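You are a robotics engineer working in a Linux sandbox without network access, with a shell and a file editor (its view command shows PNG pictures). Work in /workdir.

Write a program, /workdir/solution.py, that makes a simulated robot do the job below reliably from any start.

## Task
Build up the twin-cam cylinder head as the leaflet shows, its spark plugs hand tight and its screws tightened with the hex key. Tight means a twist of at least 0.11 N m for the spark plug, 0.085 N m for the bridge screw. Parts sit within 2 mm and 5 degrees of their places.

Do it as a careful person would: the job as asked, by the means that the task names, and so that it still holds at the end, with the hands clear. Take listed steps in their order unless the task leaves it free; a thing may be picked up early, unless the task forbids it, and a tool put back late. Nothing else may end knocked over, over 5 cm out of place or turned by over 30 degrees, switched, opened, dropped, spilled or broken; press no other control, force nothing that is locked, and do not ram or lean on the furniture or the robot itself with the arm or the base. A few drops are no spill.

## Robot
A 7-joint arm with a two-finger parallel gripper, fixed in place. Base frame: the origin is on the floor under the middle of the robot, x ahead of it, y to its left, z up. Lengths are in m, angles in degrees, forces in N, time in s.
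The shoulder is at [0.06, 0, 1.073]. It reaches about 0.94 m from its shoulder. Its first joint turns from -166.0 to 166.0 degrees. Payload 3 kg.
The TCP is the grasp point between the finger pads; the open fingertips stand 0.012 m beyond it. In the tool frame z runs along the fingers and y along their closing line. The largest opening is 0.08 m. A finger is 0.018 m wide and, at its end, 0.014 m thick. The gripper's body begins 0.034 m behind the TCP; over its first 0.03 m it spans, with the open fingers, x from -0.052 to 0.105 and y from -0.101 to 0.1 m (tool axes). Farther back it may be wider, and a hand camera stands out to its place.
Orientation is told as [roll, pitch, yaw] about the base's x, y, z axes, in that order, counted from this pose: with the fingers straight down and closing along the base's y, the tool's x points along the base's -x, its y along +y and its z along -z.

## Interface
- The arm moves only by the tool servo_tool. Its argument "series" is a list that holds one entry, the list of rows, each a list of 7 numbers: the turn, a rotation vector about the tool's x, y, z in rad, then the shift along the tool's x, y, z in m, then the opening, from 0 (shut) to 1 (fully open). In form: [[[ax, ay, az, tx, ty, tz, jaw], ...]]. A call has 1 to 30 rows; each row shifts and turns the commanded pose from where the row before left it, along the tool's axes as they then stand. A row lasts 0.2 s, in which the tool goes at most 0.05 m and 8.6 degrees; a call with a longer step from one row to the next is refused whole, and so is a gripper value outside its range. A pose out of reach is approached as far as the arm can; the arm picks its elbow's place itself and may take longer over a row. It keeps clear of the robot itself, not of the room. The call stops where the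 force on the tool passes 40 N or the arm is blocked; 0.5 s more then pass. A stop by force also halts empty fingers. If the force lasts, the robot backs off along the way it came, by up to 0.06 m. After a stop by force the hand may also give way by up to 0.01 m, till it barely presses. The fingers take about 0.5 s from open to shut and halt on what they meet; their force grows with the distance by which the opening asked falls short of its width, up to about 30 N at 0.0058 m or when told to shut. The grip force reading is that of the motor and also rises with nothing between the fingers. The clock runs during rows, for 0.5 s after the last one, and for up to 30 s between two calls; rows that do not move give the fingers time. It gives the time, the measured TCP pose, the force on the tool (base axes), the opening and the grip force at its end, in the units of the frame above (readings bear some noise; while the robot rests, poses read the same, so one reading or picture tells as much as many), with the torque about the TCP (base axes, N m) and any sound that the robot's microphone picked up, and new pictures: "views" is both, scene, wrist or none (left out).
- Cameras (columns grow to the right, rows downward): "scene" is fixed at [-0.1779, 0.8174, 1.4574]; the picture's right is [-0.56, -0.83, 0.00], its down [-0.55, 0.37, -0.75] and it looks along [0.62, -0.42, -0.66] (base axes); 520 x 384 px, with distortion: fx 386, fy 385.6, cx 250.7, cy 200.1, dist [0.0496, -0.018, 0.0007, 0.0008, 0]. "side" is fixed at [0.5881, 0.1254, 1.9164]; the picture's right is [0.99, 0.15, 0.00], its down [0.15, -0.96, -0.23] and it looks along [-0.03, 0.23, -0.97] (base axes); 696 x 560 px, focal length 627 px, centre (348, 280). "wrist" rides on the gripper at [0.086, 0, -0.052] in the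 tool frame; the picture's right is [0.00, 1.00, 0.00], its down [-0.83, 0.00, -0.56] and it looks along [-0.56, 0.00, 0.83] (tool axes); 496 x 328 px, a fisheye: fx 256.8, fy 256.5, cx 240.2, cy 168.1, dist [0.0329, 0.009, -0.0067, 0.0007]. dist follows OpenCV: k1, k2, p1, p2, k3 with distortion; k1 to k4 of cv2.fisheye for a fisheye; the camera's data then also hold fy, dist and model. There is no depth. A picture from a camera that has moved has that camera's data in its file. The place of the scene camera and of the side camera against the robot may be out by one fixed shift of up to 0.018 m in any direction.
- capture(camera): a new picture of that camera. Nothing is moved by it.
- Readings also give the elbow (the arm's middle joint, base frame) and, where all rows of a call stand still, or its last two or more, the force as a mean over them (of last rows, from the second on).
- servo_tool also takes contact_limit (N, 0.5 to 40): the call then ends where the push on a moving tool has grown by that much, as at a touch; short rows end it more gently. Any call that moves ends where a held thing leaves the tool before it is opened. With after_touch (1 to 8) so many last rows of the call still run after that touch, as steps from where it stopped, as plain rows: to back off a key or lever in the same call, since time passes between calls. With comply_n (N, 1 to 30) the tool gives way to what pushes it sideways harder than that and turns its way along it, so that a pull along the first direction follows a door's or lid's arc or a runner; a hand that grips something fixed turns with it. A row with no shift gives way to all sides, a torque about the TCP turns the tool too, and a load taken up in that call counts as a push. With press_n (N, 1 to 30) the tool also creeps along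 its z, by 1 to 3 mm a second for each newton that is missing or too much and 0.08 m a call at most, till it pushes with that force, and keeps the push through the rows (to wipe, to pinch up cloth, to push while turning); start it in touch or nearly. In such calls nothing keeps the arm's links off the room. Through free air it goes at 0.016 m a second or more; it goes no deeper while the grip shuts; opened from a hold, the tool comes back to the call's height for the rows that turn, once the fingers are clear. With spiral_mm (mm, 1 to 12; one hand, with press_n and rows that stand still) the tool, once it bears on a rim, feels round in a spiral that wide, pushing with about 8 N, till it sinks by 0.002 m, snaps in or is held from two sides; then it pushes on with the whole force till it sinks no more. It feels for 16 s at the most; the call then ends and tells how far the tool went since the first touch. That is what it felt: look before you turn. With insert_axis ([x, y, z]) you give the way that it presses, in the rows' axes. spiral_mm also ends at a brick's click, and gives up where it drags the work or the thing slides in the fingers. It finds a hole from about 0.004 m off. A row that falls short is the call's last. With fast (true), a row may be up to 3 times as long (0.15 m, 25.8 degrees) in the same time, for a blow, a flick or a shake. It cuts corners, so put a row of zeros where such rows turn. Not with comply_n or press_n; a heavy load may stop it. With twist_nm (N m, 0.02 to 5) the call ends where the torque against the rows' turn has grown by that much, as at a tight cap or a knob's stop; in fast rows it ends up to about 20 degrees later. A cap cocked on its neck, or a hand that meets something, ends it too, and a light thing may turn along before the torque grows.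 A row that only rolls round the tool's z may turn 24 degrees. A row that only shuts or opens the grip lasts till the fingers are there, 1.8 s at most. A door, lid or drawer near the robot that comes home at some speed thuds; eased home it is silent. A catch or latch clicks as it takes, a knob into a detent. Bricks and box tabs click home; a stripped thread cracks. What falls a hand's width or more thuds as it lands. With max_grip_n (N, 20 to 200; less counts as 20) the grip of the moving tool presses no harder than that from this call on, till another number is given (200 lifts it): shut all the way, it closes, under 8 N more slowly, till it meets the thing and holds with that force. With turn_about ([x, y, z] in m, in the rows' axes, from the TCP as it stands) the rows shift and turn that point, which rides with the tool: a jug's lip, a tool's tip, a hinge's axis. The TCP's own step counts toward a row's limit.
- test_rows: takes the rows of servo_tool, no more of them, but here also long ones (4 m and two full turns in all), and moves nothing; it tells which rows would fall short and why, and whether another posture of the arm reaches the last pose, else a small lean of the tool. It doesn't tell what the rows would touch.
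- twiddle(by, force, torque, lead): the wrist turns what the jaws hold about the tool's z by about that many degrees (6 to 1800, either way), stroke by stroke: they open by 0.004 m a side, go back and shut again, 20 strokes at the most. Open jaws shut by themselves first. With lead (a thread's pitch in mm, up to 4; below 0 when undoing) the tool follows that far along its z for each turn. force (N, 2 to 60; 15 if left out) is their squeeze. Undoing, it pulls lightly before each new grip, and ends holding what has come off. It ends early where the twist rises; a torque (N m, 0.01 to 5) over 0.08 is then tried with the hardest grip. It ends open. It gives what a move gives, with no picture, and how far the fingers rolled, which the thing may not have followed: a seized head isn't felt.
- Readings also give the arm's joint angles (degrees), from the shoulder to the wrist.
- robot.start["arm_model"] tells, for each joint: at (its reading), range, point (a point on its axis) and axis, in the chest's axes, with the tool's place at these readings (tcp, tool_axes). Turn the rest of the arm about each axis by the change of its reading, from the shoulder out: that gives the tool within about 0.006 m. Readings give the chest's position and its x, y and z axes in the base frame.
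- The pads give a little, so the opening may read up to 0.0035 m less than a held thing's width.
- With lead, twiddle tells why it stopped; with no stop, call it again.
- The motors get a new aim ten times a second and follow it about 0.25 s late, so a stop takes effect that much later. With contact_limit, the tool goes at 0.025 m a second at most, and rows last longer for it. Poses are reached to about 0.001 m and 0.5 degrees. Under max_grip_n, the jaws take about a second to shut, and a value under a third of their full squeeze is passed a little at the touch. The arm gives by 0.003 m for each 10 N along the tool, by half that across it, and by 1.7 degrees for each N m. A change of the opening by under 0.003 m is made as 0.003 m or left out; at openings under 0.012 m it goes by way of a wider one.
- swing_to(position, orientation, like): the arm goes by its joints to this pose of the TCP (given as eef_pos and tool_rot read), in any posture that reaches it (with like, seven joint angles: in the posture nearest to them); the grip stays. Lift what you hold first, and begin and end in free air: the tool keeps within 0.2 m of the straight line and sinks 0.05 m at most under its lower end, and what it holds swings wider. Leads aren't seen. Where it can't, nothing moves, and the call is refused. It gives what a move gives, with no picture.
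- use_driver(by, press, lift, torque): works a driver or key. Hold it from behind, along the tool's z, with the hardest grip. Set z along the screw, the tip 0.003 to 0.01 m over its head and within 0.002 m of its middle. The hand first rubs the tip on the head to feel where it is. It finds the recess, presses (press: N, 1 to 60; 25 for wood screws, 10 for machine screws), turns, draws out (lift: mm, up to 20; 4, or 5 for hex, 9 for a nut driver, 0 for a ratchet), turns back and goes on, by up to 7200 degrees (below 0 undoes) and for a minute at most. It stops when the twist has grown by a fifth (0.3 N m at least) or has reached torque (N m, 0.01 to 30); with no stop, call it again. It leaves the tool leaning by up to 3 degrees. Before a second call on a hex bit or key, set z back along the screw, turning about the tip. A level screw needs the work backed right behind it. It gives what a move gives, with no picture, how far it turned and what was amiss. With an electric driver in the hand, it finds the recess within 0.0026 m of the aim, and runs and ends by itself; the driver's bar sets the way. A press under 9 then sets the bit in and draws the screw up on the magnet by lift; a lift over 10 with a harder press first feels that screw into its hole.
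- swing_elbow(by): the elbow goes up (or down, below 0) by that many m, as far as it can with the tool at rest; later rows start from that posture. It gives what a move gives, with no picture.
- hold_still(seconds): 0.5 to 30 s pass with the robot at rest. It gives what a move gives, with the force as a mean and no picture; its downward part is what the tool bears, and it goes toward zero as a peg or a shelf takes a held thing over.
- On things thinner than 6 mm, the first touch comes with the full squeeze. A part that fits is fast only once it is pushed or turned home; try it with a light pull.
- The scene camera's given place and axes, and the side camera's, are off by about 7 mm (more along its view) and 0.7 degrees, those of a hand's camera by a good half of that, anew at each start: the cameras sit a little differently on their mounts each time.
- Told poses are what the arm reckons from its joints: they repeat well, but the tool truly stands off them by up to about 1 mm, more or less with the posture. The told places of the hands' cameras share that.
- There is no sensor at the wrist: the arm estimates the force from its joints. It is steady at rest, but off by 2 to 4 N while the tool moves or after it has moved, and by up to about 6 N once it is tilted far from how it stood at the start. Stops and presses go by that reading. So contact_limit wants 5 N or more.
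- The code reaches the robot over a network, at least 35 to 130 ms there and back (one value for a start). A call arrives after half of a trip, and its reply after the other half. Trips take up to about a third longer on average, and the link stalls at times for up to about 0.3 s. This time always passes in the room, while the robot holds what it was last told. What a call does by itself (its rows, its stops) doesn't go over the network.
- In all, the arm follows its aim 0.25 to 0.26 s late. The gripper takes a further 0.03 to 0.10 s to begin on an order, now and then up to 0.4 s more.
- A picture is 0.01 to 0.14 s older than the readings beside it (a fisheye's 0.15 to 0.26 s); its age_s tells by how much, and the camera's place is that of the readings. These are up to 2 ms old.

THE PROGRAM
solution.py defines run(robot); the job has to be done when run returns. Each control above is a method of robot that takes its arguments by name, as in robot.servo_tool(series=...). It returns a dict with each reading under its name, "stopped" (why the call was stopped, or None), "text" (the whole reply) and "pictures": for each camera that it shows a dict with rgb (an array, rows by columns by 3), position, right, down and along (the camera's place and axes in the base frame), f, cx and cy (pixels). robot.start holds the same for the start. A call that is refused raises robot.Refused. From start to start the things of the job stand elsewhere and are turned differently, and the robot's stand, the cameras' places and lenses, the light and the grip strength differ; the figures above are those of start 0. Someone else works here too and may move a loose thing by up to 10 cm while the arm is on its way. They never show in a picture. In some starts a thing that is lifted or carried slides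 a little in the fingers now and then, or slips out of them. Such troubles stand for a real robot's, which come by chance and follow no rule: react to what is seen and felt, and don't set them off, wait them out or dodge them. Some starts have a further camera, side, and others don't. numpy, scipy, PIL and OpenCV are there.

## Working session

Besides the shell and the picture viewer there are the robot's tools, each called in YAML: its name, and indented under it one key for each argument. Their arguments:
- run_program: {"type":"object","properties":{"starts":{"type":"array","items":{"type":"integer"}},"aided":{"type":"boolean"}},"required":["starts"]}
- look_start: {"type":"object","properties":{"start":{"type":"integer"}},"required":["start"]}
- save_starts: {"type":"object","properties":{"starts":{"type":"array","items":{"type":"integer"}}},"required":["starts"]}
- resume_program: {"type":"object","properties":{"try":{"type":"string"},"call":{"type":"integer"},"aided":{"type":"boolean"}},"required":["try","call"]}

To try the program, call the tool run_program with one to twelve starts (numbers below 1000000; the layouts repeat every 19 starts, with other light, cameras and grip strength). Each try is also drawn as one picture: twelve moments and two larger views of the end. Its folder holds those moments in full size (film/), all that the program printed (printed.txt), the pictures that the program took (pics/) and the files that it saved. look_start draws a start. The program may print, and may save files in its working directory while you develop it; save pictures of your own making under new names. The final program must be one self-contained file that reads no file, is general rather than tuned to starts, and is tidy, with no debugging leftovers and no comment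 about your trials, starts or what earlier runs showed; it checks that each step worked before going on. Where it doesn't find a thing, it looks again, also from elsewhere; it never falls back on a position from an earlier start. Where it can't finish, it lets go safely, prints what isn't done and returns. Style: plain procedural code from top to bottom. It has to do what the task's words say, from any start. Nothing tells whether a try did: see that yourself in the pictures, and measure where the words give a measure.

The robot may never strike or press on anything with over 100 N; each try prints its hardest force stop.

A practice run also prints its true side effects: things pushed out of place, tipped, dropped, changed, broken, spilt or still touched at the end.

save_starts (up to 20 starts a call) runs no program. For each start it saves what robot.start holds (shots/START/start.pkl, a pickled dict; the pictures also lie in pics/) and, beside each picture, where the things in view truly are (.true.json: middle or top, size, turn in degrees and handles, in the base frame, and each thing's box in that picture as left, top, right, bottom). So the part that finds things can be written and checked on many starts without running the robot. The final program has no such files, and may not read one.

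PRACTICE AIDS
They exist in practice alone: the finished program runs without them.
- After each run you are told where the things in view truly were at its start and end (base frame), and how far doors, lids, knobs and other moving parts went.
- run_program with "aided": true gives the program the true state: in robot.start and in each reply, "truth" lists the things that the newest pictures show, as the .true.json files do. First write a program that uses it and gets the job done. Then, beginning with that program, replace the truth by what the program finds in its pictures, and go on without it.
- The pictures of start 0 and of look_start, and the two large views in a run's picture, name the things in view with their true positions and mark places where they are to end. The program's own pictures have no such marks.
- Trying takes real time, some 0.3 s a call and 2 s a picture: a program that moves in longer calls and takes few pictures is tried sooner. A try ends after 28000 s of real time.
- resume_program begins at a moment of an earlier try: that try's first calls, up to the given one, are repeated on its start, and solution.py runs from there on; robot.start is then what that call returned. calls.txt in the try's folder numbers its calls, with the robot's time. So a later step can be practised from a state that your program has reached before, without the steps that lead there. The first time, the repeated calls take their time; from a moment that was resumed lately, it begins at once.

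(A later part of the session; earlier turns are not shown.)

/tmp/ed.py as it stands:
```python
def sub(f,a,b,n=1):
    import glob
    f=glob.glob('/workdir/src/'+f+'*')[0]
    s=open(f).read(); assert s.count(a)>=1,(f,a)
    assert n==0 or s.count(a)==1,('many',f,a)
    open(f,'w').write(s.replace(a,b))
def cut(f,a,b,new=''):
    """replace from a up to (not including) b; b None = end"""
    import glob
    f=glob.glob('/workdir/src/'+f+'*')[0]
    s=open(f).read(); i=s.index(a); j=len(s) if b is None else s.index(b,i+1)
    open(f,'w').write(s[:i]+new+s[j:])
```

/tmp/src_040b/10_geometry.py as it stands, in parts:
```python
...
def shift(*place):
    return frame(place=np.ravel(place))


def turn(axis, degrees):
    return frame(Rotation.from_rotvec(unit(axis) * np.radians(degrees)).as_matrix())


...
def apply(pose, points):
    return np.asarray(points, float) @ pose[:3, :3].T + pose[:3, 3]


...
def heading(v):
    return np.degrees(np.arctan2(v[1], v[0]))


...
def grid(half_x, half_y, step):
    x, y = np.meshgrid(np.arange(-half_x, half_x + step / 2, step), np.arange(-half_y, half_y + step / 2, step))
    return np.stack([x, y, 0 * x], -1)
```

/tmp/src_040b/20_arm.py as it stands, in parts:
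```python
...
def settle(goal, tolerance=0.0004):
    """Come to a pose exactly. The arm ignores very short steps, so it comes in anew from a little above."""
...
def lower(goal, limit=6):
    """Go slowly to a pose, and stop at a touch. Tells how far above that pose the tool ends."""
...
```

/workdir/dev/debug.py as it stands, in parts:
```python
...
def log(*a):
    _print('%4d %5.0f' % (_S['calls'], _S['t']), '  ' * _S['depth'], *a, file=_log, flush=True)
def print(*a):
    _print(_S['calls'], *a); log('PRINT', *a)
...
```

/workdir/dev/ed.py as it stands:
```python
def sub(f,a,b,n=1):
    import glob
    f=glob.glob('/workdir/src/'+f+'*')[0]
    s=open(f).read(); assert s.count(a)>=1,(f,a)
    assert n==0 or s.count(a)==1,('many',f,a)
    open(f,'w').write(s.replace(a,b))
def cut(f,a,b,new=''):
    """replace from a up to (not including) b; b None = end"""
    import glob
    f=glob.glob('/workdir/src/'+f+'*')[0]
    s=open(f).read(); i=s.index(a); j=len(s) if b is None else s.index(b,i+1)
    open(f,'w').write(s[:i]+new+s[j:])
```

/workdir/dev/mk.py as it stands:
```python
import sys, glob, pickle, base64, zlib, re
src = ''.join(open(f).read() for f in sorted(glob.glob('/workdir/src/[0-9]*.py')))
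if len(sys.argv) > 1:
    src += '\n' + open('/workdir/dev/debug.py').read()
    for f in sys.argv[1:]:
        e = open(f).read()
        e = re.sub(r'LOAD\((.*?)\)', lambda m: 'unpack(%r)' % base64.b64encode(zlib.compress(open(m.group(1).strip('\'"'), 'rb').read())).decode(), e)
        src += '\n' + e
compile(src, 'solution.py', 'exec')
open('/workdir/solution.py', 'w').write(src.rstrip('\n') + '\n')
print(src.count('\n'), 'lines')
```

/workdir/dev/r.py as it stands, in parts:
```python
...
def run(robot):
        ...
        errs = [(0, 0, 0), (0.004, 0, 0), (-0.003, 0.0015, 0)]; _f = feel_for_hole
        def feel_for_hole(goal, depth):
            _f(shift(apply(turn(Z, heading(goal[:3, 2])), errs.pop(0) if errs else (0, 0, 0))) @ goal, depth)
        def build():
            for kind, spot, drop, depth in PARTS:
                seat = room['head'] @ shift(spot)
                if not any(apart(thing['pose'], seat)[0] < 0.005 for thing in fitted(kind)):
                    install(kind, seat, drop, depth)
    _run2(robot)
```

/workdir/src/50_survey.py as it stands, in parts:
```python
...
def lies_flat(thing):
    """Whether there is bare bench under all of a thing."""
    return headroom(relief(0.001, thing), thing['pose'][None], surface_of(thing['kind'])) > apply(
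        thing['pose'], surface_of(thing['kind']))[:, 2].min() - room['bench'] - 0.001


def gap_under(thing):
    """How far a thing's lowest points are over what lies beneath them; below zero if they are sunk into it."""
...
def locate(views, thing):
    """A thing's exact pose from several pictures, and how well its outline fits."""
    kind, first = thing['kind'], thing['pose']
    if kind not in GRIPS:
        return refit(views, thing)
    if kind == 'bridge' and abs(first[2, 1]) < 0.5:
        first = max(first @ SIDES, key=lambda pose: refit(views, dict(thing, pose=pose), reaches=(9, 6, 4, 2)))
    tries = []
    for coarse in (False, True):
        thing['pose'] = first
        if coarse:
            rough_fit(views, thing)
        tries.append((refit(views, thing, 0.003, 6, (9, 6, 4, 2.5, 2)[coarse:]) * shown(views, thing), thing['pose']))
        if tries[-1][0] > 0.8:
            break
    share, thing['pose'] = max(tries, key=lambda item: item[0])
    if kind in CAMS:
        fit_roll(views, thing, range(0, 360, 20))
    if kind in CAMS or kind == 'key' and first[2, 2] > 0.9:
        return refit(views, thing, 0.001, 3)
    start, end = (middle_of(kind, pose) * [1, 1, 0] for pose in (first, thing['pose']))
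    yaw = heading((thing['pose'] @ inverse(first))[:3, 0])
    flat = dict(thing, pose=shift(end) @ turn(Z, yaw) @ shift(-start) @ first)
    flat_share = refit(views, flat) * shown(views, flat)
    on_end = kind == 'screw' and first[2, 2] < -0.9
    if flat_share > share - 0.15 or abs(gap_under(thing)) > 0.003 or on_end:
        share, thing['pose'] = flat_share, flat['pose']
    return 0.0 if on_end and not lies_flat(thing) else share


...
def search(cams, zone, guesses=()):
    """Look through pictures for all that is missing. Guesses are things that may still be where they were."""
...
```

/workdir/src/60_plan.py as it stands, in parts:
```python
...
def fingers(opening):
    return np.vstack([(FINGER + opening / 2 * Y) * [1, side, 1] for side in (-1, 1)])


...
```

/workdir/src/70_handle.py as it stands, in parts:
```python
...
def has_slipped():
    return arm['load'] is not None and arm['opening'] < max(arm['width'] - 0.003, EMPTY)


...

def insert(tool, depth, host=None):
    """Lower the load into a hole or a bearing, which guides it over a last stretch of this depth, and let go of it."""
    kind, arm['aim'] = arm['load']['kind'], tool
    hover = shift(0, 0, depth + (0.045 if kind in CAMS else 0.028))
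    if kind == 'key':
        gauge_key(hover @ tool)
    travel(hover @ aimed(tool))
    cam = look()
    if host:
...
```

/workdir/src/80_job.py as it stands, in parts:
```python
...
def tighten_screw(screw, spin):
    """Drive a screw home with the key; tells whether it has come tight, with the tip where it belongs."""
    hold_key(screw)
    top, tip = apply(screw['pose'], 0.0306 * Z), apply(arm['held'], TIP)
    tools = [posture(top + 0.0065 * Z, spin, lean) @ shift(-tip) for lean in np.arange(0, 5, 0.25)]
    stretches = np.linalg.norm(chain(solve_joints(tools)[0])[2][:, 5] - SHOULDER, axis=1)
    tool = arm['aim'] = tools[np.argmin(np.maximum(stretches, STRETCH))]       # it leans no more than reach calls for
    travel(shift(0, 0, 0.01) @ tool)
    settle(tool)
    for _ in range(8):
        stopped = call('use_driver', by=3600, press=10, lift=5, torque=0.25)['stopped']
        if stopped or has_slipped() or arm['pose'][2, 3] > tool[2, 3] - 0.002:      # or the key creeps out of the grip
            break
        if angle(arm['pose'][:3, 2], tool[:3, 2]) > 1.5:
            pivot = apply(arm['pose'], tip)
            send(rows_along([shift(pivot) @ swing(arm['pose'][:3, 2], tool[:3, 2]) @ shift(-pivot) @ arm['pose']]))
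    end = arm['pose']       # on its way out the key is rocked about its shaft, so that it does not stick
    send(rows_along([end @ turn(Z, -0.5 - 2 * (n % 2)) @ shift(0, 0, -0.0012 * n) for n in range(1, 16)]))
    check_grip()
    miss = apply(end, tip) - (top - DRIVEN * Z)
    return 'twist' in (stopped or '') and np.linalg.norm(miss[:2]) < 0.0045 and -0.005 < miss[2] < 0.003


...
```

resume_program:
  try: "040_start219"
  call: 542

```text
start 219: the program ran to its end; ended at 1858 s after 57 calls; force stops 0; side effects: none; picture: runs/043_start219/film.png
truly, at the start (base frame, m): large tappet middle [0.908, 0.156, 0.752], turned -150.0 degrees; large tappet middle [0.661, 0.338, 0.752], turned 156.0 degrees; large tappet middle [0.576, 0.028, 0.752], turned -129.0 degrees; large tappet middle [0.54, -0.09, 0.752], turned 99.0 degrees; small tappet middle [0.487, 0.097, 0.752], turned 34.0 degrees; small tappet middle [0.559, -0.026, 0.752], turned 169.0 degrees; small tappet middle [0.572, 0.091, 0.752], turned -32.0 degrees; small tappet middle [0.539, 0.215, 0.752], turned 82.0 degrees; inlet camshaft middle [0.671, 0.163, 0.776], turned -74.0 degrees; exhaust camshaft middle [0.749, 0.18, 0.776], turned -74.0 degrees; bearing bridge middle [0.816, -0.252, 0.749], turned -104.0 degrees; bearing bridge middle [0.76, -0.333, 0.749], turned -64.0 degrees; spark plug middle [0.641, -0.293, 0.75], turned 2.0 degrees; spark plug middle [0.584, -0.19, 0.75], turned -23.0 degrees; bridge screw middle [0.597, -0.586, 0.744], turned -122.0 degrees; bridge screw middle [0.709, -0.259, 0.744], turned -62.0 degrees
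truly, at the end (base frame, m): large tappet middle [0.753, -0.159, 0.819], turned -69.0 degrees; large tappet middle [0.753, -0.041, 0.819], turned 145.0 degrees; large tappet middle [0.753, -0.076, 0.819], turned 42.0 degrees; large tappet middle [0.753, -0.124, 0.819], turned 117.0 degrees; small tappet middle [0.667, -0.041, 0.819], turned 18.0 degrees; small tappet middle [0.667, -0.075, 0.819], turned -32.0 degrees; small tappet middle [0.523, 0.037, 0.752], turned 136.0 degrees; small tappet middle [0.667, -0.124, 0.819], turned -139.0 degrees; inlet camshaft middle [0.671, 0.163, 0.776], turned -74.0 degrees; exhaust camshaft middle [0.749, 0.18, 0.776], turned -74.0 degrees; bearing bridge middle [0.816, -0.252, 0.749], turned -104.0 degrees; bearing bridge middle [0.76, -0.333, 0.749], turned -64.0 degrees; spark plug middle [0.71, -0.058, 0.848], turned -8.0 degrees; spark plug middle [0.71, -0.142, 0.848], turned 171.0 degrees; bridge screw middle [0.597, -0.586, 0.744], turned -122.0 degrees; bridge screw middle [0.709, -0.259, 0.744], turned -62.0 degrees
599 Not done: small tappet, 1 not fitted and 0 not known to be tight
599 Not done: inlet cam, 1 not fitted and 0 not known to be tight
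599 Not done: exhaust cam, 1 not fitted and 0 not known to be tight
599 Not done: bridge, 2 not fitted and 0 not known to be tight
599 Not done: screw, 4 not fitted and 0 not known to be tight
599 end t=1858 cpu=14
```

```bash
cd /workdir; W=150 dev/lg 041_start220 615 820 'refit\|forget\|best_pick\|look_round\|recover\|search' | head -70; W=150 dev/lg 043_start219 540 600 'refit\|forget\|best_pick\|look_round\|recover' | head -24
```

```text
 615 0 tighten_screw screw<-88.0 -64.0 20.7|0 0 1> 135
 615 0 hold_key screw<-88.0 -64.0 20.7|0 0 1>
 615 0 take_stock [[-0.17 0.27 ..] [-0.02 0.35 [0.42 0.25 -0.25 -0.42]] [0.12 0.27 ..]]
 652 1993 find_strewn_key -> None ['key<86.2 201.4 -72.0|0 0 -1>']
 652 1993 plan_drag -> {thing=key<86.2 201.4 -72.0|0 0 -1> grip=grip(use 2 w 6) tool=<86.8 199.6 5.1|-0.32 0.63 -0.71> step=<-59.5 -662.3 -820.5|0 0 1
 652 1993 drag {thing=key<86.2 201.4 -72.0|0 0 -1> grip=grip(use 2 w 6) tool=<86.8 199.6 5.1|-0.32 0.63 -0.71> step=<-59.5 -662.3 -820.5|0 0 1> cost=6
 652 1993 approach key<86.2 201.4 -72.0|0 0 -1> <86.8 199.6 5.1|-0.32 0.63 -0.71> 0.013
 657 2019 lower -> 5.107e-05 <86.9 200.8 5.2|-0.32 0.63 -0.71> off [0.8 1. 0.1]
 661 2026 find_again key<126.4 199.0 -72.0|0 0 -1>
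 667 2045 FOUND key<125.6 199.6 -72.1|0 0 -1> 
 667 2045 plan_drag -> {thing=key<125.6 199.6 -72.1|0 0 -1> grip=grip(use 2 w 6) tool=<127.2 198.7 5.0|-0.59 0.38 -0.71> step=<14.1 -786.4 -820.5|0 0 
 667 2045 drag {thing=key<125.6 199.6 -72.1|0 0 -1> grip=grip(use 2 w 6) tool=<127.2 198.7 5.0|-0.59 0.38 -0.71> step=<14.1 -786.4 -820.5|0 0 1> cost=
 667 2045 approach key<125.6 199.6 -72.1|0 0 -1> <127.2 198.7 5.0|-0.59 0.38 -0.71> 0.013
 673 2064 lower -> 3.295e-05 <126.5 198.2 5.1|-0.59 0.38 -0.71> off [-0.9 0.2 0. ]
 678 2076 find_again key<238.6 73.7 -72.1|0 0 -1>
 684 2090 FOUND key<237.7 73.0 -72.3|0 0 -1> 
 684 2090 approach key<237.7 73.0 -72.3|0 0 -1> <237.1 63.4 -44.7|0.04 0.76 -0.64> 0.021 
 687 2103 * swing_elbow <236.9 63.5 0.1|0.04 0.76 -0.64> out of reach, approached as far as the arm can: row 1
 690 2108 lower -> -0.001024 <236.7 63.5 -45.6|0.05 0.76 -0.64> off [ 0.4 0.7 -1. ]
 691 2110 grasp -> None grip(use 1 w 14) n64 open 10.5
 693 2116 * servo_tool <-270.3 -26.9 27.9|-0.19 0.31 -0.93> heard: thud, thud | stopped in row 22: the held thing left the tool; the commanded pose is
 693 2116 PRINT Trying again: the key has slipped out of the fingers
 694 2117 find_again key<-289.2 -20.6 -103.3|-0.88 0.14 -0.46>
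 700 2135 FOUND key<-298.6 90.7 -69.2|-0.65 -0.75 0.11> 
 700 2135 tighten_screw screw<-88.0 -64.0 20.7|0 0 1> 135
 700 2135 hold_key screw<-88.0 -64.0 20.7|0 0 1>
 700 2135 approach key<-298.6 90.7 -69.2|-0.65 -0.75 0.11> <-315.5 105.4 -66.0|0.03 -0.10 -0.99> 0.0264 
 705 2149 lower -> -0.0005038 <-316.0 105.9 -66.3|0.04 -0.10 -0.99> off [-0.3 0.3 -0.5]
 706 2150 grasp -> None grip(use 1 w 19) n31 open 19.5
 709 2158 lower -> 0.0001517 <-398.7 -141.4 -67.8|0 0 -1> off [-0.1 -0.5 0.2]
 711 2160 find_again key<-410.0 -160.7 -72.7|-0.86 0.50 0.06>
 718 2183 FOUND key<-411.2 -160.9 -72.8|-0.87 0.50 0> 
 718 2183 approach key<-411.2 -160.9 -72.8|-0.87 0.50 0> <-413.0 -159.8 -64.9|0.62 -0.35 -0.71> 0.08 
 723 2198 lower -> 0.0003112 <-412.9 -160.0 -64.6|0.62 -0.35 -0.70> off [ 0.2 -0.4 0.3]
 724 2199 grasp -> None grip(use 1 w 74) n27 open 73.3
 725 2201 stow <232.4 -146.8 31.3|0.68 0.18 -0.71>
 725 2201 insert <232.4 -146.8 31.3|0.68 0.18 -0.71> 0.011 block<274.9 -144.7 -81.8|0 0 1>
 727 2208 gauge -> 0.005166 cam727 held-nominal [ 3.4 -0.1 3.5]
 731 2215 lower -> 0.0006736 <234.9 -146.6 37.0|0.68 0.18 -0.71> off [ 0.2 -0.4 0.7]
 740 2240 approach key<253.9 -139.9 28.1|0.13 0.05 0.99> <254.3 -139.8 31.1|-0.13 -0.05 -0.99> 0.0235 
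 745 2252 lower -> 0.0001789 <255.3 -140.6 31.4|-0.14 -0.05 -0.99> off [ 0.3 -0.6 0.2]
 746 2254 grasp -> None grip(use 0 w 16) n0 open 17.2
 749 2260 gauge -> 0.0004487 cam749 held-nominal [ 0. -0. -0.5]
 755 2325 * use_driver <-88.3 -64.7 158.8|-0.01 -0.01 -1> turned: 402.0
 756 2374 * use_driver <-87.9 -65.1 156.1|-0.02 -0.01 -1> turned: 837.0
 757 2416 * use_driver <-87.3 -64.9 148.1|0.02 0 -1> turned: 588.0 | stopped: the twist has grown
 758 2420 tighten_screw -> True 
 758 2420 tighten_screw screw<-88.0 64.0 20.7|0 0 1> 135
 758 2420 hold_key screw<-88.0 64.0 20.7|0 0 1>
 760 2423 gauge -> 0.001314 cam760 held-nominal [ 0.5 0. -2.2]
 766 2485 * use_driver <-87.9 63.8 148.0|0.01 0.03 -1> turned: 359.0 | stopped: the twist has grown
 767 2489 tighten_screw -> True 
 767 2489 tighten_screw screw<88.0 -64.0 20.7|0 0 1> 135
 767 2489 hold_key screw<88.0 -64.0 20.7|0 0 1>
 769 2493 gauge -> 0.0002075 cam769 held-nominal [ 0.5 -0.1 -2. ]
 773 2558 * use_driver <88.5 -62.9 156.9|0.02 -0.01 -1> turned: 0.0 | stopped: the bit has found no recess
 774 2561 tighten_screw -> False 
 774 2561 tighten_screw screw<88.0 64.0 20.7|0 0 1> 135
 774 2561 hold_key screw<88.0 64.0 20.7|0 0 1>
 776 2565 gauge -> 0.0004225 cam776 held-nominal [ 0.8 -0. -2.7]
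 782 2633 * use_driver <88.0 64.5 157.2|-0.02 -0.01 -1> turned: 471.0
 783 2680 * use_driver <87.9 64.3 155.9|-0.03 -0.01 -1> turned: 837.0
 785 2733 * use_driver <88.0 63.1 146.7|-0.03 -0.01 -1> turned: 682.0 | stopped: the twist has grown
 786 2737 tighten_screw -> True 
 786 2737 tighten_screw screw<88.0 -64.0 20.7|0 0 1> 60
 786 2737 hold_key screw<88.0 -64.0 20.7|0 0 1>
 788 2743 gauge -> 0.0007177 cam788 held-nominal [ 0.8 -0.1 -3.2]
 792 2810 * use_driver <87.9 -64.8 157.7|-0.02 0.01 -1> turned: 262.0
 793 2814 tighten_screw -> False 
 793 2814 tighten_screw screw<88.0 -64.0 20.7|0 0 1> 170
 542 0 return_key
 542 0 take_stock [[-0.17 0.27 ..] [-0.02 0.35 [0.42 0.25 -0.25 -0.42]] [0.12 0.27 ..]]
 576 1795 find_strewn_key -> None ['key<-60.9 -169.5 -43.8|0.02 0.93 0.36>']
 576 1795 approach key<-60.9 -169.5 -43.8|0.02 0.93 0.36> <-61.0 -171.0 -42.1|-0.01 -0.44 -0.90> 0.0235 
 581 1814 lower -> 0.0006197 <-60.5 -170.3 -41.5|0 -0.43 -0.90> off [ 0.1 -0.3 0.6]
 582 1815 grasp -> None grip(use 1 w 16) n7 open 17.0
 583 1816 stow <360.3 12.1 29.3|0.62 0.28 -0.73>
 583 1816 insert <360.3 12.1 29.3|0.62 0.28 -0.73> 0.03 stand<362.2 12.9 -81.9|0 0 1>
 585 1822 gauge -> 0.0005371 cam585 held-nominal [-0.2 -0.1 -0. ]
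 589 1829 lower -> 0.001119 <360.8 12.5 30.3|0.62 0.28 -0.73> off [ 0.1 -0.2 1.1]
 598 1854 wind_up
 599 1858 PRINT Not done: small tappet, 1 not fitted and 0 not known to be tight
 599 1858 PRINT Not done: inlet cam, 1 not fitted and 0 not known to be tight
 599 1858 PRINT Not done: exhaust cam, 1 not fitted and 0 not known to be tight
 599 1858 PRINT Not done: bridge, 2 not fitted and 0 not known to be tight
 599 1858 PRINT Not done: screw, 4 not fitted and 0 not known to be tight
 599 1858 PRINT end t=1858 cpu=14
```

```bash
cd /workdir; W=130 dev/lg 042_start215 600 1090 'refit\|forget\|best_pick\|look_round\|recover\|search\|gauge\|find_again' | head -150
```

```text
 602 0 install screw <-88.0 64.0 20.7|0 0 1> 0.009 0.0108
 602 0 insert <-77.7 67.7 59.5|-0.66 -0.24 -0.71> 0.0108
 604 1698 feel_for_hole <-76.8 68.1 59.2|-0.67 -0.24 -0.71> 0.0108
 610 1706 lower -> 0.01051 <-77.0 68.4 69.8|-0.67 -0.24 -0.70> off [ 0.1 0.4 10.5]
 615 1714 lower -> 0.0004054 <-75.0 68.8 59.7|-0.66 -0.25 -0.71> off [ 0.4 -0.2 0.4]
 618 1718 sits -> True 
 618 1718 install screw <88.0 -64.0 20.7|0 0 1> 0.009 0.0108
 618 1718 plan_drag -> {cost=inf} 
 618 1718 plan_drag -> {cost=inf} 
 618 1718 rake screw ..
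 618 1718 plan_stroke -> {gain=0.003} 
 618 1718 plan_stroke -> {gain=0.3398 thing=screw<-100.3 112.5 -79.3|-0.58 -0.81 0.10> tools=[<-91.0 115.6 23.3|-0.08 -0.15 -0.98>
 618 1718 approach key<357.1 -34.2 30.5|0 0.02 1> <357.1 -34.1 33.5|0 -0.02 -1> 0.0235 
 623 1758 lower -> 0.0003472 <357.9 -35.1 34.0|0 -0.02 -1> off [-0.8 -0.3 0.3]
 624 1760 grasp -> None grip(use 0 w 16) n0 open 16.8
 627 1767 plan_stroke -> {gain=0.003} 
 627 1767 plan_stroke -> {gain=0.3397 thing=screw<-100.3 112.5 -79.3|-0.58 -0.81 0.10> tools=[<-91.8 114.0 22.8|-0.08 -0.14 -0.99>
 629 1800 lower -> 0.0001866 <-92.6 113.1 23.0|-0.08 -0.14 -0.99> off [-1.2 -0.1 0.2]
 646 1848 FOUND screw<-106.4 -125.4 -79.2|0.85 0.28 0.44> 
 646 1848 put_aside
 646 1848 stow <240.0 -146.3 32.1|0 0 -1>
 646 1848 insert <240.0 -146.3 32.1|0 0 -1> 0.011 block<274.7 -146.3 -82.0|0 0 1>
 653 1866 lower -> 0.001268 <239.4 -146.0 33.0|0.01 0 -1> off [-0.1 0.5 1.3]
 661 1887 approach screw<-106.4 -125.4 -79.2|0.85 0.28 0.44> <-88.1 -119.4 -58.0|0.69 0.23 -0.69> 0.017 
 679 1949 approach -> False 
 679 1949 plan_drag -> {cost=inf} 
 679 1949 rake screw ..
 679 1949 plan_stroke -> {gain=0.003} 
 679 1949 plan_stroke -> {gain=0.003} 
 679 1949 plan_stroke -> {gain=0.003} 
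 679 1949 plan_stroke -> {gain=0.003} 
 685 1996 FOUND screw<87.8 -84.1 -71.8|-0.98 -0.15 0.09> 
 693 2013 FOUND screw<-126.4 -79.6 -77.2|0.75 -0.52 0.42> 
 693 2013 PRINT Trying again: the screw lies where neither the hand nor the key gets at it
 693 2013 approach screw<-126.4 -79.6 -77.2|0.75 -0.52 0.42> <-119.5 -92.4 -65.4|0.58 0.53 -0.62> 0.038 
 709 2070 approach -> False 
 709 2070 plan_drag -> {cost=inf} 
 709 2070 rake screw ..
 709 2070 plan_stroke -> {gain=0.003} 
 709 2070 plan_stroke -> {gain=0.003} 
 709 2070 plan_stroke -> {gain=0.003} 
 709 2070 plan_stroke -> {gain=0.003} 
 715 2118 FOUND screw<87.6 -84.5 -71.2|-0.99 -0.13 0.07> 
 723 2135 PRINT Trying again: the screw lies where neither the hand nor the key gets at it
 730 2159 second_look -> False 
 730 2159 plan_drag -> {cost=inf} 
 730 2159 rake screw ..
 730 2159 plan_stroke -> {gain=0.9648 thing=screw<87.6 -84.5 -71.2|-0.99 -0.13 0.07> tools=[<79.8 -94.8 31.0|-0.01 0.17 -0.98> <69
 730 2159 approach key<226.6 -143.4 27.5|-0.14 0.03 0.99> <226.1 -143.3 30.5|0.14 -0.03 -0.99> 0.0235 
 735 2184 lower -> 3.361e-06 <224.9 -142.9 30.7|0.14 -0.03 -0.99> off [0.3 0.3 0. ]
 736 2186 grasp -> None grip(use 0 w 16) n0 open 16.9
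 739 2194 plan_stroke -> {gain=0.9618 thing=screw<87.6 -84.5 -71.2|-0.99 -0.13 0.07> tools=[<83.9 -93.0 29.6|0 0.17 -0.99> <61.9 -
 742 2206 lower -> 0.02026 <84.2 -95.9 49.9|0 0.17 -0.99> off [-1.7 -2.3 20.3]
 749 2220 FOUND screw<88.1 -84.2 -71.1|-0.99 -0.15 0.09> 
 760 2252 plan_stroke -> {gain=1.151 thing=screw<88.1 -84.2 -71.1|-0.99 -0.15 0.09> tools=[<111.2 -112.4 17.8|-0.38 0.35 -0.86> <1
 763 2268 lower -> 0.001532 <111.1 -112.5 19.4|-0.38 0.35 -0.86> off [-0.2 -0. 1.5]
 771 2292 FOUND screw<99.5 -107.9 -79.4|-0.79 -0.60 0.10> 
 779 2315 put_aside
 779 2315 stow <357.0 -33.9 33.2|0 0 -1>
 779 2315 insert <357.0 -33.9 33.2|0 0 -1> 0.03 stand<357.0 -33.9 -81.8|0 0 1>
 789 2336 lower -> 0.002096 <357.4 -36.1 33.2|0 -0.01 -1> off [ 0.5 -0.2 2.1]
 790 2353 * servo_tool <356.9 -36.9 32.1|0.01 -0.01 -1> the tool went since the first touch: [-0.0009, -0.0002, -0.0012]
 799 2373 approach screw<99.5 -107.9 -79.4|-0.79 -0.60 0.10> <83.5 -125.6 -67.3|0.01 0.26 -0.97> 0.03 
 804 2398 lower -> -0.0003315 <84.6 -125.6 -67.6|0.01 0.26 -0.97> off [ 0.7 -0.2 -0.3]
 805 2399 grasp -> None grip(use 1 w 23) n623 open 8.7
 808 2410 lower -> 0.0005334 <-326.6 -140.7 -66.2|-0.17 -0.20 -0.97> off [ 0.2 -0.3 0.5]
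 816 2431 FOUND screw<-345.6 -159.8 -79.4|0.68 0.72 0.10> 
 824 2460 approach screw<-345.6 -159.8 -79.4|0.68 0.72 0.10> <-326.0 -139.0 -65.3|-0.43 -0.46 -0.78> 0.017 
 829 2478 lower -> 0.0004874 <-325.4 -139.2 -64.8|-0.43 -0.46 -0.78> off [-0.5 -0.1 0.5]
 830 2480 grasp -> None grip(use 0 w 10) n2 open 8.7
 831 2480 insert <93.5 -73.5 59.5|-0.35 0.61 -0.71> 0.0108
 833 2486 feel_for_hole <91.8 -70.6 59.1|-0.35 0.61 -0.71> 0.0108
 839 2494 lower -> 0.01306 <91.9 -70.7 72.2|-0.35 0.61 -0.71> off [-0. -0.2 13.1]
 845 2502 lower -> 0.01266 <92.7 -71.4 71.8|-0.34 0.62 -0.71> off [ 0.4 0.2 12.7]
 851 2509 lower -> 0.01266 <91.3 -68.9 71.8|-0.35 0.61 -0.71> off [ 0.5 0.1 12.7]
 857 2516 lower -> 0.01266 <93.2 -69.5 71.8|-0.35 0.61 -0.71> off [ 0.3 0.2 12.7]
 863 2523 lower -> 0.01246 <90.9 -71.2 71.6|-0.36 0.61 -0.71> off [ 0.4 -0.2 12.5]
 868 2531 lower -> -0.0002373 <94.0 -70.9 58.9|-0.35 0.61 -0.71> off [ 0.3 0.1 -0.2]
 871 2535 sits -> True 
 871 2535 install screw <88.0 64.0 20.7|0 0 1> 0.009 0.0108
 877 2552 second_look -> False 
 877 2552 take_stock [[-0.17 0.27 ..] [-0.02 0.35 [0.42 0.25 -0.25 -0.42]] [0.12 0.27 ..]]
 914 2630 FOUND screw<367.0 183.4 -79.3|0.13 -0.99 0.10> 
 914 2630 approach screw<367.0 183.4 -79.3|0.13 -0.99 0.10> <370.6 156.9 -68.4|0.01 -0.10 -0.99> 0.017 
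 916 2652 approach -> False 
 916 2652 approach screw<368.9 182.5 -79.3|0.10 -0.99 0.10> <371.7 156.0 -68.4|0.01 -0.10 -0.99> 0.017 
 921 2673 lower -> -0.0005648 <371.7 156.3 -68.9|0.01 -0.10 -0.99> off [ 0.3 0.2 -0.6]
 922 2674 grasp -> None grip(use 1 w 10) n9 open 8.7
 925 2684 lower -> -0.000377 <-323.1 -144.8 -68.2|0.11 0 -0.99> off [ 0.6 -0.3 -0.4]
 933 2704 FOUND screw<-350.0 -145.3 -79.3|0.99 0.01 0.10> 
 933 2704 approach screw<-350.0 -145.3 -79.3|0.99 0.01 0.10> <-321.5 -145.2 -65.3|-0.63 0 -0.78> 0.017 
 939 2719 lower -> -0.0005069 <-320.4 -144.9 -65.8|-0.63 0 -0.78> off [ 0.1 -0.1 -0.5]
 940 2721 grasp -> None grip(use 0 w 10) n2 open 8.8
 941 2722 insert <95.0 55.6 59.5|-0.45 0.54 -0.71> 0.0108
 943 2729 feel_for_hole <95.5 52.7 59.6|-0.45 0.54 -0.71> 0.0108
 949 2737 lower -> 0.01272 <95.1 53.1 72.4|-0.46 0.54 -0.71> off [-0. 0.5 12.7]
 955 2744 lower -> 0.01252 <96.1 51.5 72.2|-0.46 0.54 -0.71> off [-0.3 0.2 12.5]
 960 2751 lower -> 0.01222 <94.4 54.2 71.9|-0.45 0.54 -0.71> off [ 0.2 0.3 12.2]
 966 2759 lower -> 0.01212 <96.4 54.3 71.8|-0.46 0.54 -0.71> off [ 0.3 0.6 12.1]
 972 2766 lower -> 0.01232 <94.4 51.5 72.0|-0.45 0.54 -0.71> off [-0.1 -0.2 12.3]
 978 2773 lower -> 0.01202 <97.1 52.8 71.7|-0.45 0.54 -0.71> off [-0.2 0.5 12. ]
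 984 2780 lower -> 0.01192 <95.2 50.6 71.6|-0.45 0.54 -0.71> off [-0.1 0.1 11.9]
 989 2787 lower -> 0.01152 <95.7 55.0 71.2|-0.46 0.54 -0.70> off [ 0.1 0.1 11.5]
 992 2790 lower -> 0.01122 <93.5 53.3 70.9|-0.45 0.55 -0.71> off [ 0.4 0.2 11.2]
 996 2796 lower -> 0.01082 <96.5 50.9 70.5|-0.46 0.54 -0.70> off [-0.3 1. 10.8]
1002 2803 lower -> 0.01042 <92.8 55.3 70.1|-0.45 0.54 -0.71> off [-0.4 0.8 10.4]
1008 2812 lower -> 0.000523 <98.8 50.1 60.2|-0.45 0.54 -0.71> off [-0.8 -1.1 0.5]
1011 2816 sits -> False 
1023 2851 FOUND screw<224.2 33.6 -79.4|-0.95 0.28 0.10> 
1023 2851 second_look -> False 
1023 2851 approach screw<224.2 33.6 -79.4|-0.95 0.28 0.10> <198.5 41.1 -68.4|-0.10 0.03 -0.99> 0.017 
1028 2872 lower -> 0.0004573 <199.1 40.3 -67.9|-0.10 0.03 -0.99> off [ 0.7 -1.2 0.5]
1029 2874 grasp -> None grip(use 1 w 10) n8 open 8.7
1032 2884 lower -> -0.000177 <-329.4 -135.3 -68.0|0.05 0.09 -0.99> off [-0.1 -0. -0.2]
1041 2910 FOUND screw<-343.5 -157.6 -79.4|0.51 0.85 0.10> 
1041 2910 approach screw<-343.5 -157.6 -79.4|0.51 0.85 0.10> <-328.9 -133.1 -65.3|-0.32 -0.54 -0.78> 0.017 
1046 2920 lower -> 9.691e-05 <-328.9 -131.4 -65.2|-0.33 -0.54 -0.77> off [0.3 1.3 0.1]
1047 2921 grasp -> None grip(use 0 w 10) n2 open 8.7
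1048 2922 insert <95.0 55.6 59.5|-0.45 0.54 -0.71> 0.0108
1050 2928 feel_for_hole <95.1 55.6 60.2|-0.45 0.54 -0.71> 0.0108
1055 2936 lower -> -1.094e-05 <94.7 55.8 60.2|-0.45 0.53 -0.71> off [-0.1 0.5 -0. ]
1058 2940 sits -> False 
1064 2957 second_look -> True 
1064 2957 return_key
1064 2957 approach key<356.5 -31.5 30.9|0 0.05 1> <356.5 -31.3 33.9|0 -0.05 -1> 0.08 
1069 2967 lower -> -0.0009307 <356.1 -30.5 33.1|0 -0.05 -1> off [ 0.4 0.1 -0.9]
1070 2969 grasp -> None grip(use 1 w 74) n10 open 74.1
1071 2970 stow <357.1 -36.8 33.2|0 0 -1>
1071 2970 insert <357.1 -36.8 33.2|0 0 -1> 0.03 stand<357.0 -36.9 -81.8|0 0 1>
1078 2984 lower -> 0.001345 <356.7 -34.5 32.8|0 0.01 -1> off [-0.3 0.2 1.3]
1086 3002 wind_up
1087 3007 PRINT Not done: screw, 0 not fitted and 4 not known to be tight
1087 3007 PRINT end t=3007 cpu=467
```

```bash
cd /workdir; grep -B4 "FOUND screw<-106.4\|FOUND screw<-126.4" runs/042_start215/log.txt | cut -c1-150 | sed 's/  */ /g'; W=130 dev/lg 041_start220 792 820 'refit\|forget\|best_pick\|look_round\|recover\|search' | head; python3 - <<'E'
import glob,re,numpy as np
for f in sorted(glob.glob('/workdir/runs/0[34]*/log.txt')):
    L=open(f).read(); i=L.find('tighten_screw'); out=[]; gz=None;n=0
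    if i<0: continue
    for l in L[i:].split('\n'):
        if 'gauge ->' in l: gz=float(re.search(r'held-nominal \[(.*)\]',l)[1].split()[2]); n=0
        elif '* use_driver' in l and 'stopped' not in l and gz is not None:
            z=float(re.search(r'<\S+ \S+ (\S+)\|',l)[1]); out.append(round(z-(162.8+gz),1))
    if out and max(out)>-3: print(f.split('/')[-2],out)
# tilted screws found, and whether they were real
for f in sorted(glob.glob('/workdir/runs/0[34]*/log.txt')):
    L=open(f).read().split('\n')
    for k,l in enumerate(L):
        m=re.search(r'FOUND screw<(\S+) (\S+) (\S+)\|(\S+) (\S+) (\S+)>',l)
        if m and 0.2<abs(float(m[6]))<0.9: print(f.split('/')[-2],l.split()[0],m[0], [re.search(r'-> (\S+)',x)[1] for x in L[k-3:k] if 'refit' in x])
E
```

```text
 646 1848 refit -> 0 screw<-97.8 -113.2 -51.4|0.00 -0.00 -1.00> [cam642 cam640] 
 646 1848 refit -> 0 screw<-106.6 -125.7 -80.5|0.96 0.19 0.22> [cam642 cam640] 
 646 1848 refit -> 0.575 screw<-106.4 -125.4 -79.2|0.85 0.28 0.44> [cam642 cam640] 
 646 1848 refit -> 0.2683 screw<-106.1 -127.0 -79.3|0.96 0.25 0.10> [cam642 cam640] 
 646 1848 FOUND screw<-106.4 -125.4 -79.2|0.85 0.28 0.44> 
--
 693 2013 refit -> 0 screw<347.0 -148.1 -79.3|0.99 -0.00 0.10> [cam693 cam687 cam691] 
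 693 2013 refit -> 0.44 screw<-120.6 -66.0 -77.1|0.75 -0.66 0.07> [cam689 cam687] 
 693 2013 refit -> 0.5 screw<-126.4 -79.6 -77.2|0.75 -0.52 0.42> [cam689 cam687] 
 693 2013 refit -> 0.4722 screw<-127.8 -78.7 -79.3|0.89 -0.45 0.10> [cam689 cam687] 
 693 2013 FOUND screw<-126.4 -79.6 -77.2|0.75 -0.52 0.42> 
 792 2810 * use_driver <87.9 -64.8 157.7|-0.02 0.01 -1> turned: 262.0
 793 2814 tighten_screw -> False 
 793 2814 tighten_screw screw<88.0 -64.0 20.7|0 0 1> 170
 793 2814 hold_key screw<88.0 -64.0 20.7|0 0 1>
 795 2821 gauge -> 0.0002319 cam795 held-nominal [ 0.8 -0.1 -3.4]
 799 2885 * use_driver <86.8 -64.6 154.7|-0.02 -0.01 -1> turned: 914.0
 800 2931 * use_driver <87.9 -65.1 152.7|-0.03 0 -1> turned: 736.0
 802 2967 * use_driver <88.2 -65.1 145.8|0.03 -0.01 -1> turned: 81.0 | stopped: the twist has grown
 803 2970 tighten_screw -> True 
 803 2970 return_key
030_start40 [-1.0, -5.6, -3.9, -5.2, -3.7, -5.9, -3.4, -6.6]
030_start42 [-3.6, -6.1, -2.8, -4.9, -8.0, -2.6, -4.0, -4.9, -6.9, -7.8, -2.9, -5.5]
030_start51 [-3.4, -7.1, -2.6, -4.9, -7.4, -3.1, -5.7, -2.7, -5.8]
030_start52 [-9.3, -4.3, -2.0, -4.9, -6.4, -3.2, -4.5, -3.7, -6.1]
030_start65 [-4.1, -6.3, -3.7, -6.4, -9.0, -2.9, -5.5, -7.5, -2.0, -6.0]
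031_start44 [-3.6, -5.5, -3.6, -5.8, -3.0, -6.0, -2.5, -5.4]
031_start45 [-2.2, -5.3, -8.7, -4.7, -5.9, -3.3, -5.3, -8.5, -3.2, -6.3]
031_start53 [-3.3, -5.2, -5.1, -7.4, -2.8, -5.5, -3.2, -5.1]
031_start55 [-4.2, -6.8, -0.6, -3.2, -4.8, -6.9, -3.0, -5.5]
031_start68 [-3.1, -5.5, -7.7, -2.3, -5.0, -6.0, -7.6, -3.2, -5.8, -3.8, -5.8]
031_start76 [-3.9, -6.3, -4.3, -7.8, -2.9, -5.3, -3.4, -6.6]
031_start84 [-3.3, -5.4, -6.9, -3.2, -5.0, -3.0, -6.2, -2.4, -6.3]
032_start101 [-3.8, -5.3, -1.2, -4.0, -6.1, -2.9, -4.8, -4.4, -5.5]
032_start103 [-1.1, -3.9, -6.5, -2.8, -5.6, -3.9, -4.8, -3.9, -6.8]
032_start104 [-3.6, -5.8, -2.7, -5.6, -4.3, -6.7, -3.3, -7.1]
032_start108 [-3.5, -6.7, -2.8, -4.5, -2.3, -5.1, -2.8, -5.6]
032_start111 [-2.5, -6.1, -3.0, -6.2, -4.7, -6.7, -4.3, -6.6, -9.4]
032_start112 [-2.8, -5.5, -3.3, -5.3, -6.9, -3.1, -4.0, -5.2, -6.5, -4.1, -6.6]
032_start95 [-4.8, -7.0, -9.5, -4.8, -7.1, -2.9, -4.9, -7.6, -6.0, -5.1, -8.1, -6.0, -5.3, -8.7]
032_start96 [0.8, -2.9, -5.4, -3.8, -6.1, -3.5, -6.3, -8.5, -5.3, -8.0]
032_start97 [-3.8, -6.5, -3.0, -5.6, -3.6, -5.2, -6.0, -2.1, -4.3, -6.6]
040_start212 [-3.9, -5.1, -1.9, -4.6, -3.1, -5.2, -2.6, -3.0, -5.3]
040_start213 [-3.5, -6.7, -2.6, -6.1, -3.5, -5.9, -4.7, -7.6]
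040_start214 [-3.0, -4.7, -8.4, -3.2, -5.9, -2.5, -5.4, 2.2, -4.6, -7.2]
040_start216 [-1.6, -3.1, -3.9, -6.3, -1.1, -5.3, -7.0, -2.8, -5.5, -2.6, -5.3]
040_start220 [0.3, 1.9, 4.2]
040_start221 [-4.2, -6.1, -4.1, -7.2, -2.7, -5.5, -3.5, -6.0, -9.0]
041_start220 [-3.5, -6.2, -2.9, -4.2, -1.9, -4.7, -6.7]
031_start61 952 FOUND screw<121.9 24.8 -72.3|0.32 -0.92 0.23> ['0.1356', '0.9718', '0.474']
042_start215 646 FOUND screw<-106.4 -125.4 -79.2|0.85 0.28 0.44> ['0', '0.575', '0.2683']
042_start215 693 FOUND screw<-126.4 -79.6 -77.2|0.75 -0.52 0.42> ['0.44', '0.5', '0.4722']
```

```bash
cd /workdir; python3 - <<'E'
import sys; sys.path.insert(0,'dev')
from ed import *
cut('70','def feel_for_hole','def insert(','''def feel_for_hole(goal, depth):
    """Try a screw's tip at one spot after another, till it goes in or gives way in the fingers."""
    axes, heights = turn(Z, heading(goal[:3, 2])), []
    for step in sorted(grid(2, 1, 1).reshape(-1, 3), key=lambda step: np.linalg.norm(step * [1, 1.1, 0])):
        aside = shift(apply(axes, step * [0.002, 0.0015, 0])) @ goal
        settle(shift(0, 0, depth + 0.006) @ aside)
        heights.append(lower(aside))
        if has_slipped() or heights[-1] < max(depth - 0.003, heights[0] - 0.0012):
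            return


''')
sub('80',"arm['pose'][2, 3] > tool[2, 3] - 0.002:      # or the key creeps out of the grip","arm['pose'][2, 3] > tool[2, 3]:      # or the key creeps out of the grip")
sub('50','''    if flat_share > share - 0.15 or abs(gap_under(thing)) > 0.003 or on_end:
''','''    if flat_share > share - 0.15 or abs(gap_under(thing)) > 0.003 or on_end or kind == 'screw' and lies_flat(thing):
''')
E
awk 'length>120' src/*; cd dev; export OMP_NUM_THREADS=1 OPENBLAS_NUM_THREADS=1; (timeout 500 python3 fake.py 3 | tail -5) & (timeout 500 python3 fake.py 11 | tail -5); wait
```

```text
3 84 s: plu (4s) DRAG3 plug [  40. -115.] [ 57. -19.] 21 plu~ down [-403.  -50.] plu lar lar lar lar sma sma sma sma inl stow inl exh bri bri scr scr~ down [-380. -124.] scr scr~ down [-380. -124.] scr scr~ down [-382. -123.] scr key stow
11 85 s: plu~ down [-410. -160.] plu plu~ down [-420. -165.] plu lar lar lar lar sma sma sma sma inl exh (4s) (5s) DRAG3 bridge [287. 101.] [-34. -72.] 10 bri (6s) DRAG3 bridge [176.  74.] [ 53. -18.] 10 bri scr scr scr~ down [-420. -146.] scr scr~ down [-420. -141.] scr key stow
```

```bash
cd /workdir; rm -rf /tmp/src_044; cp -r src /tmp/src_044; python3 dev/mk.py dev/none.py
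```

```text
2560 lines
```

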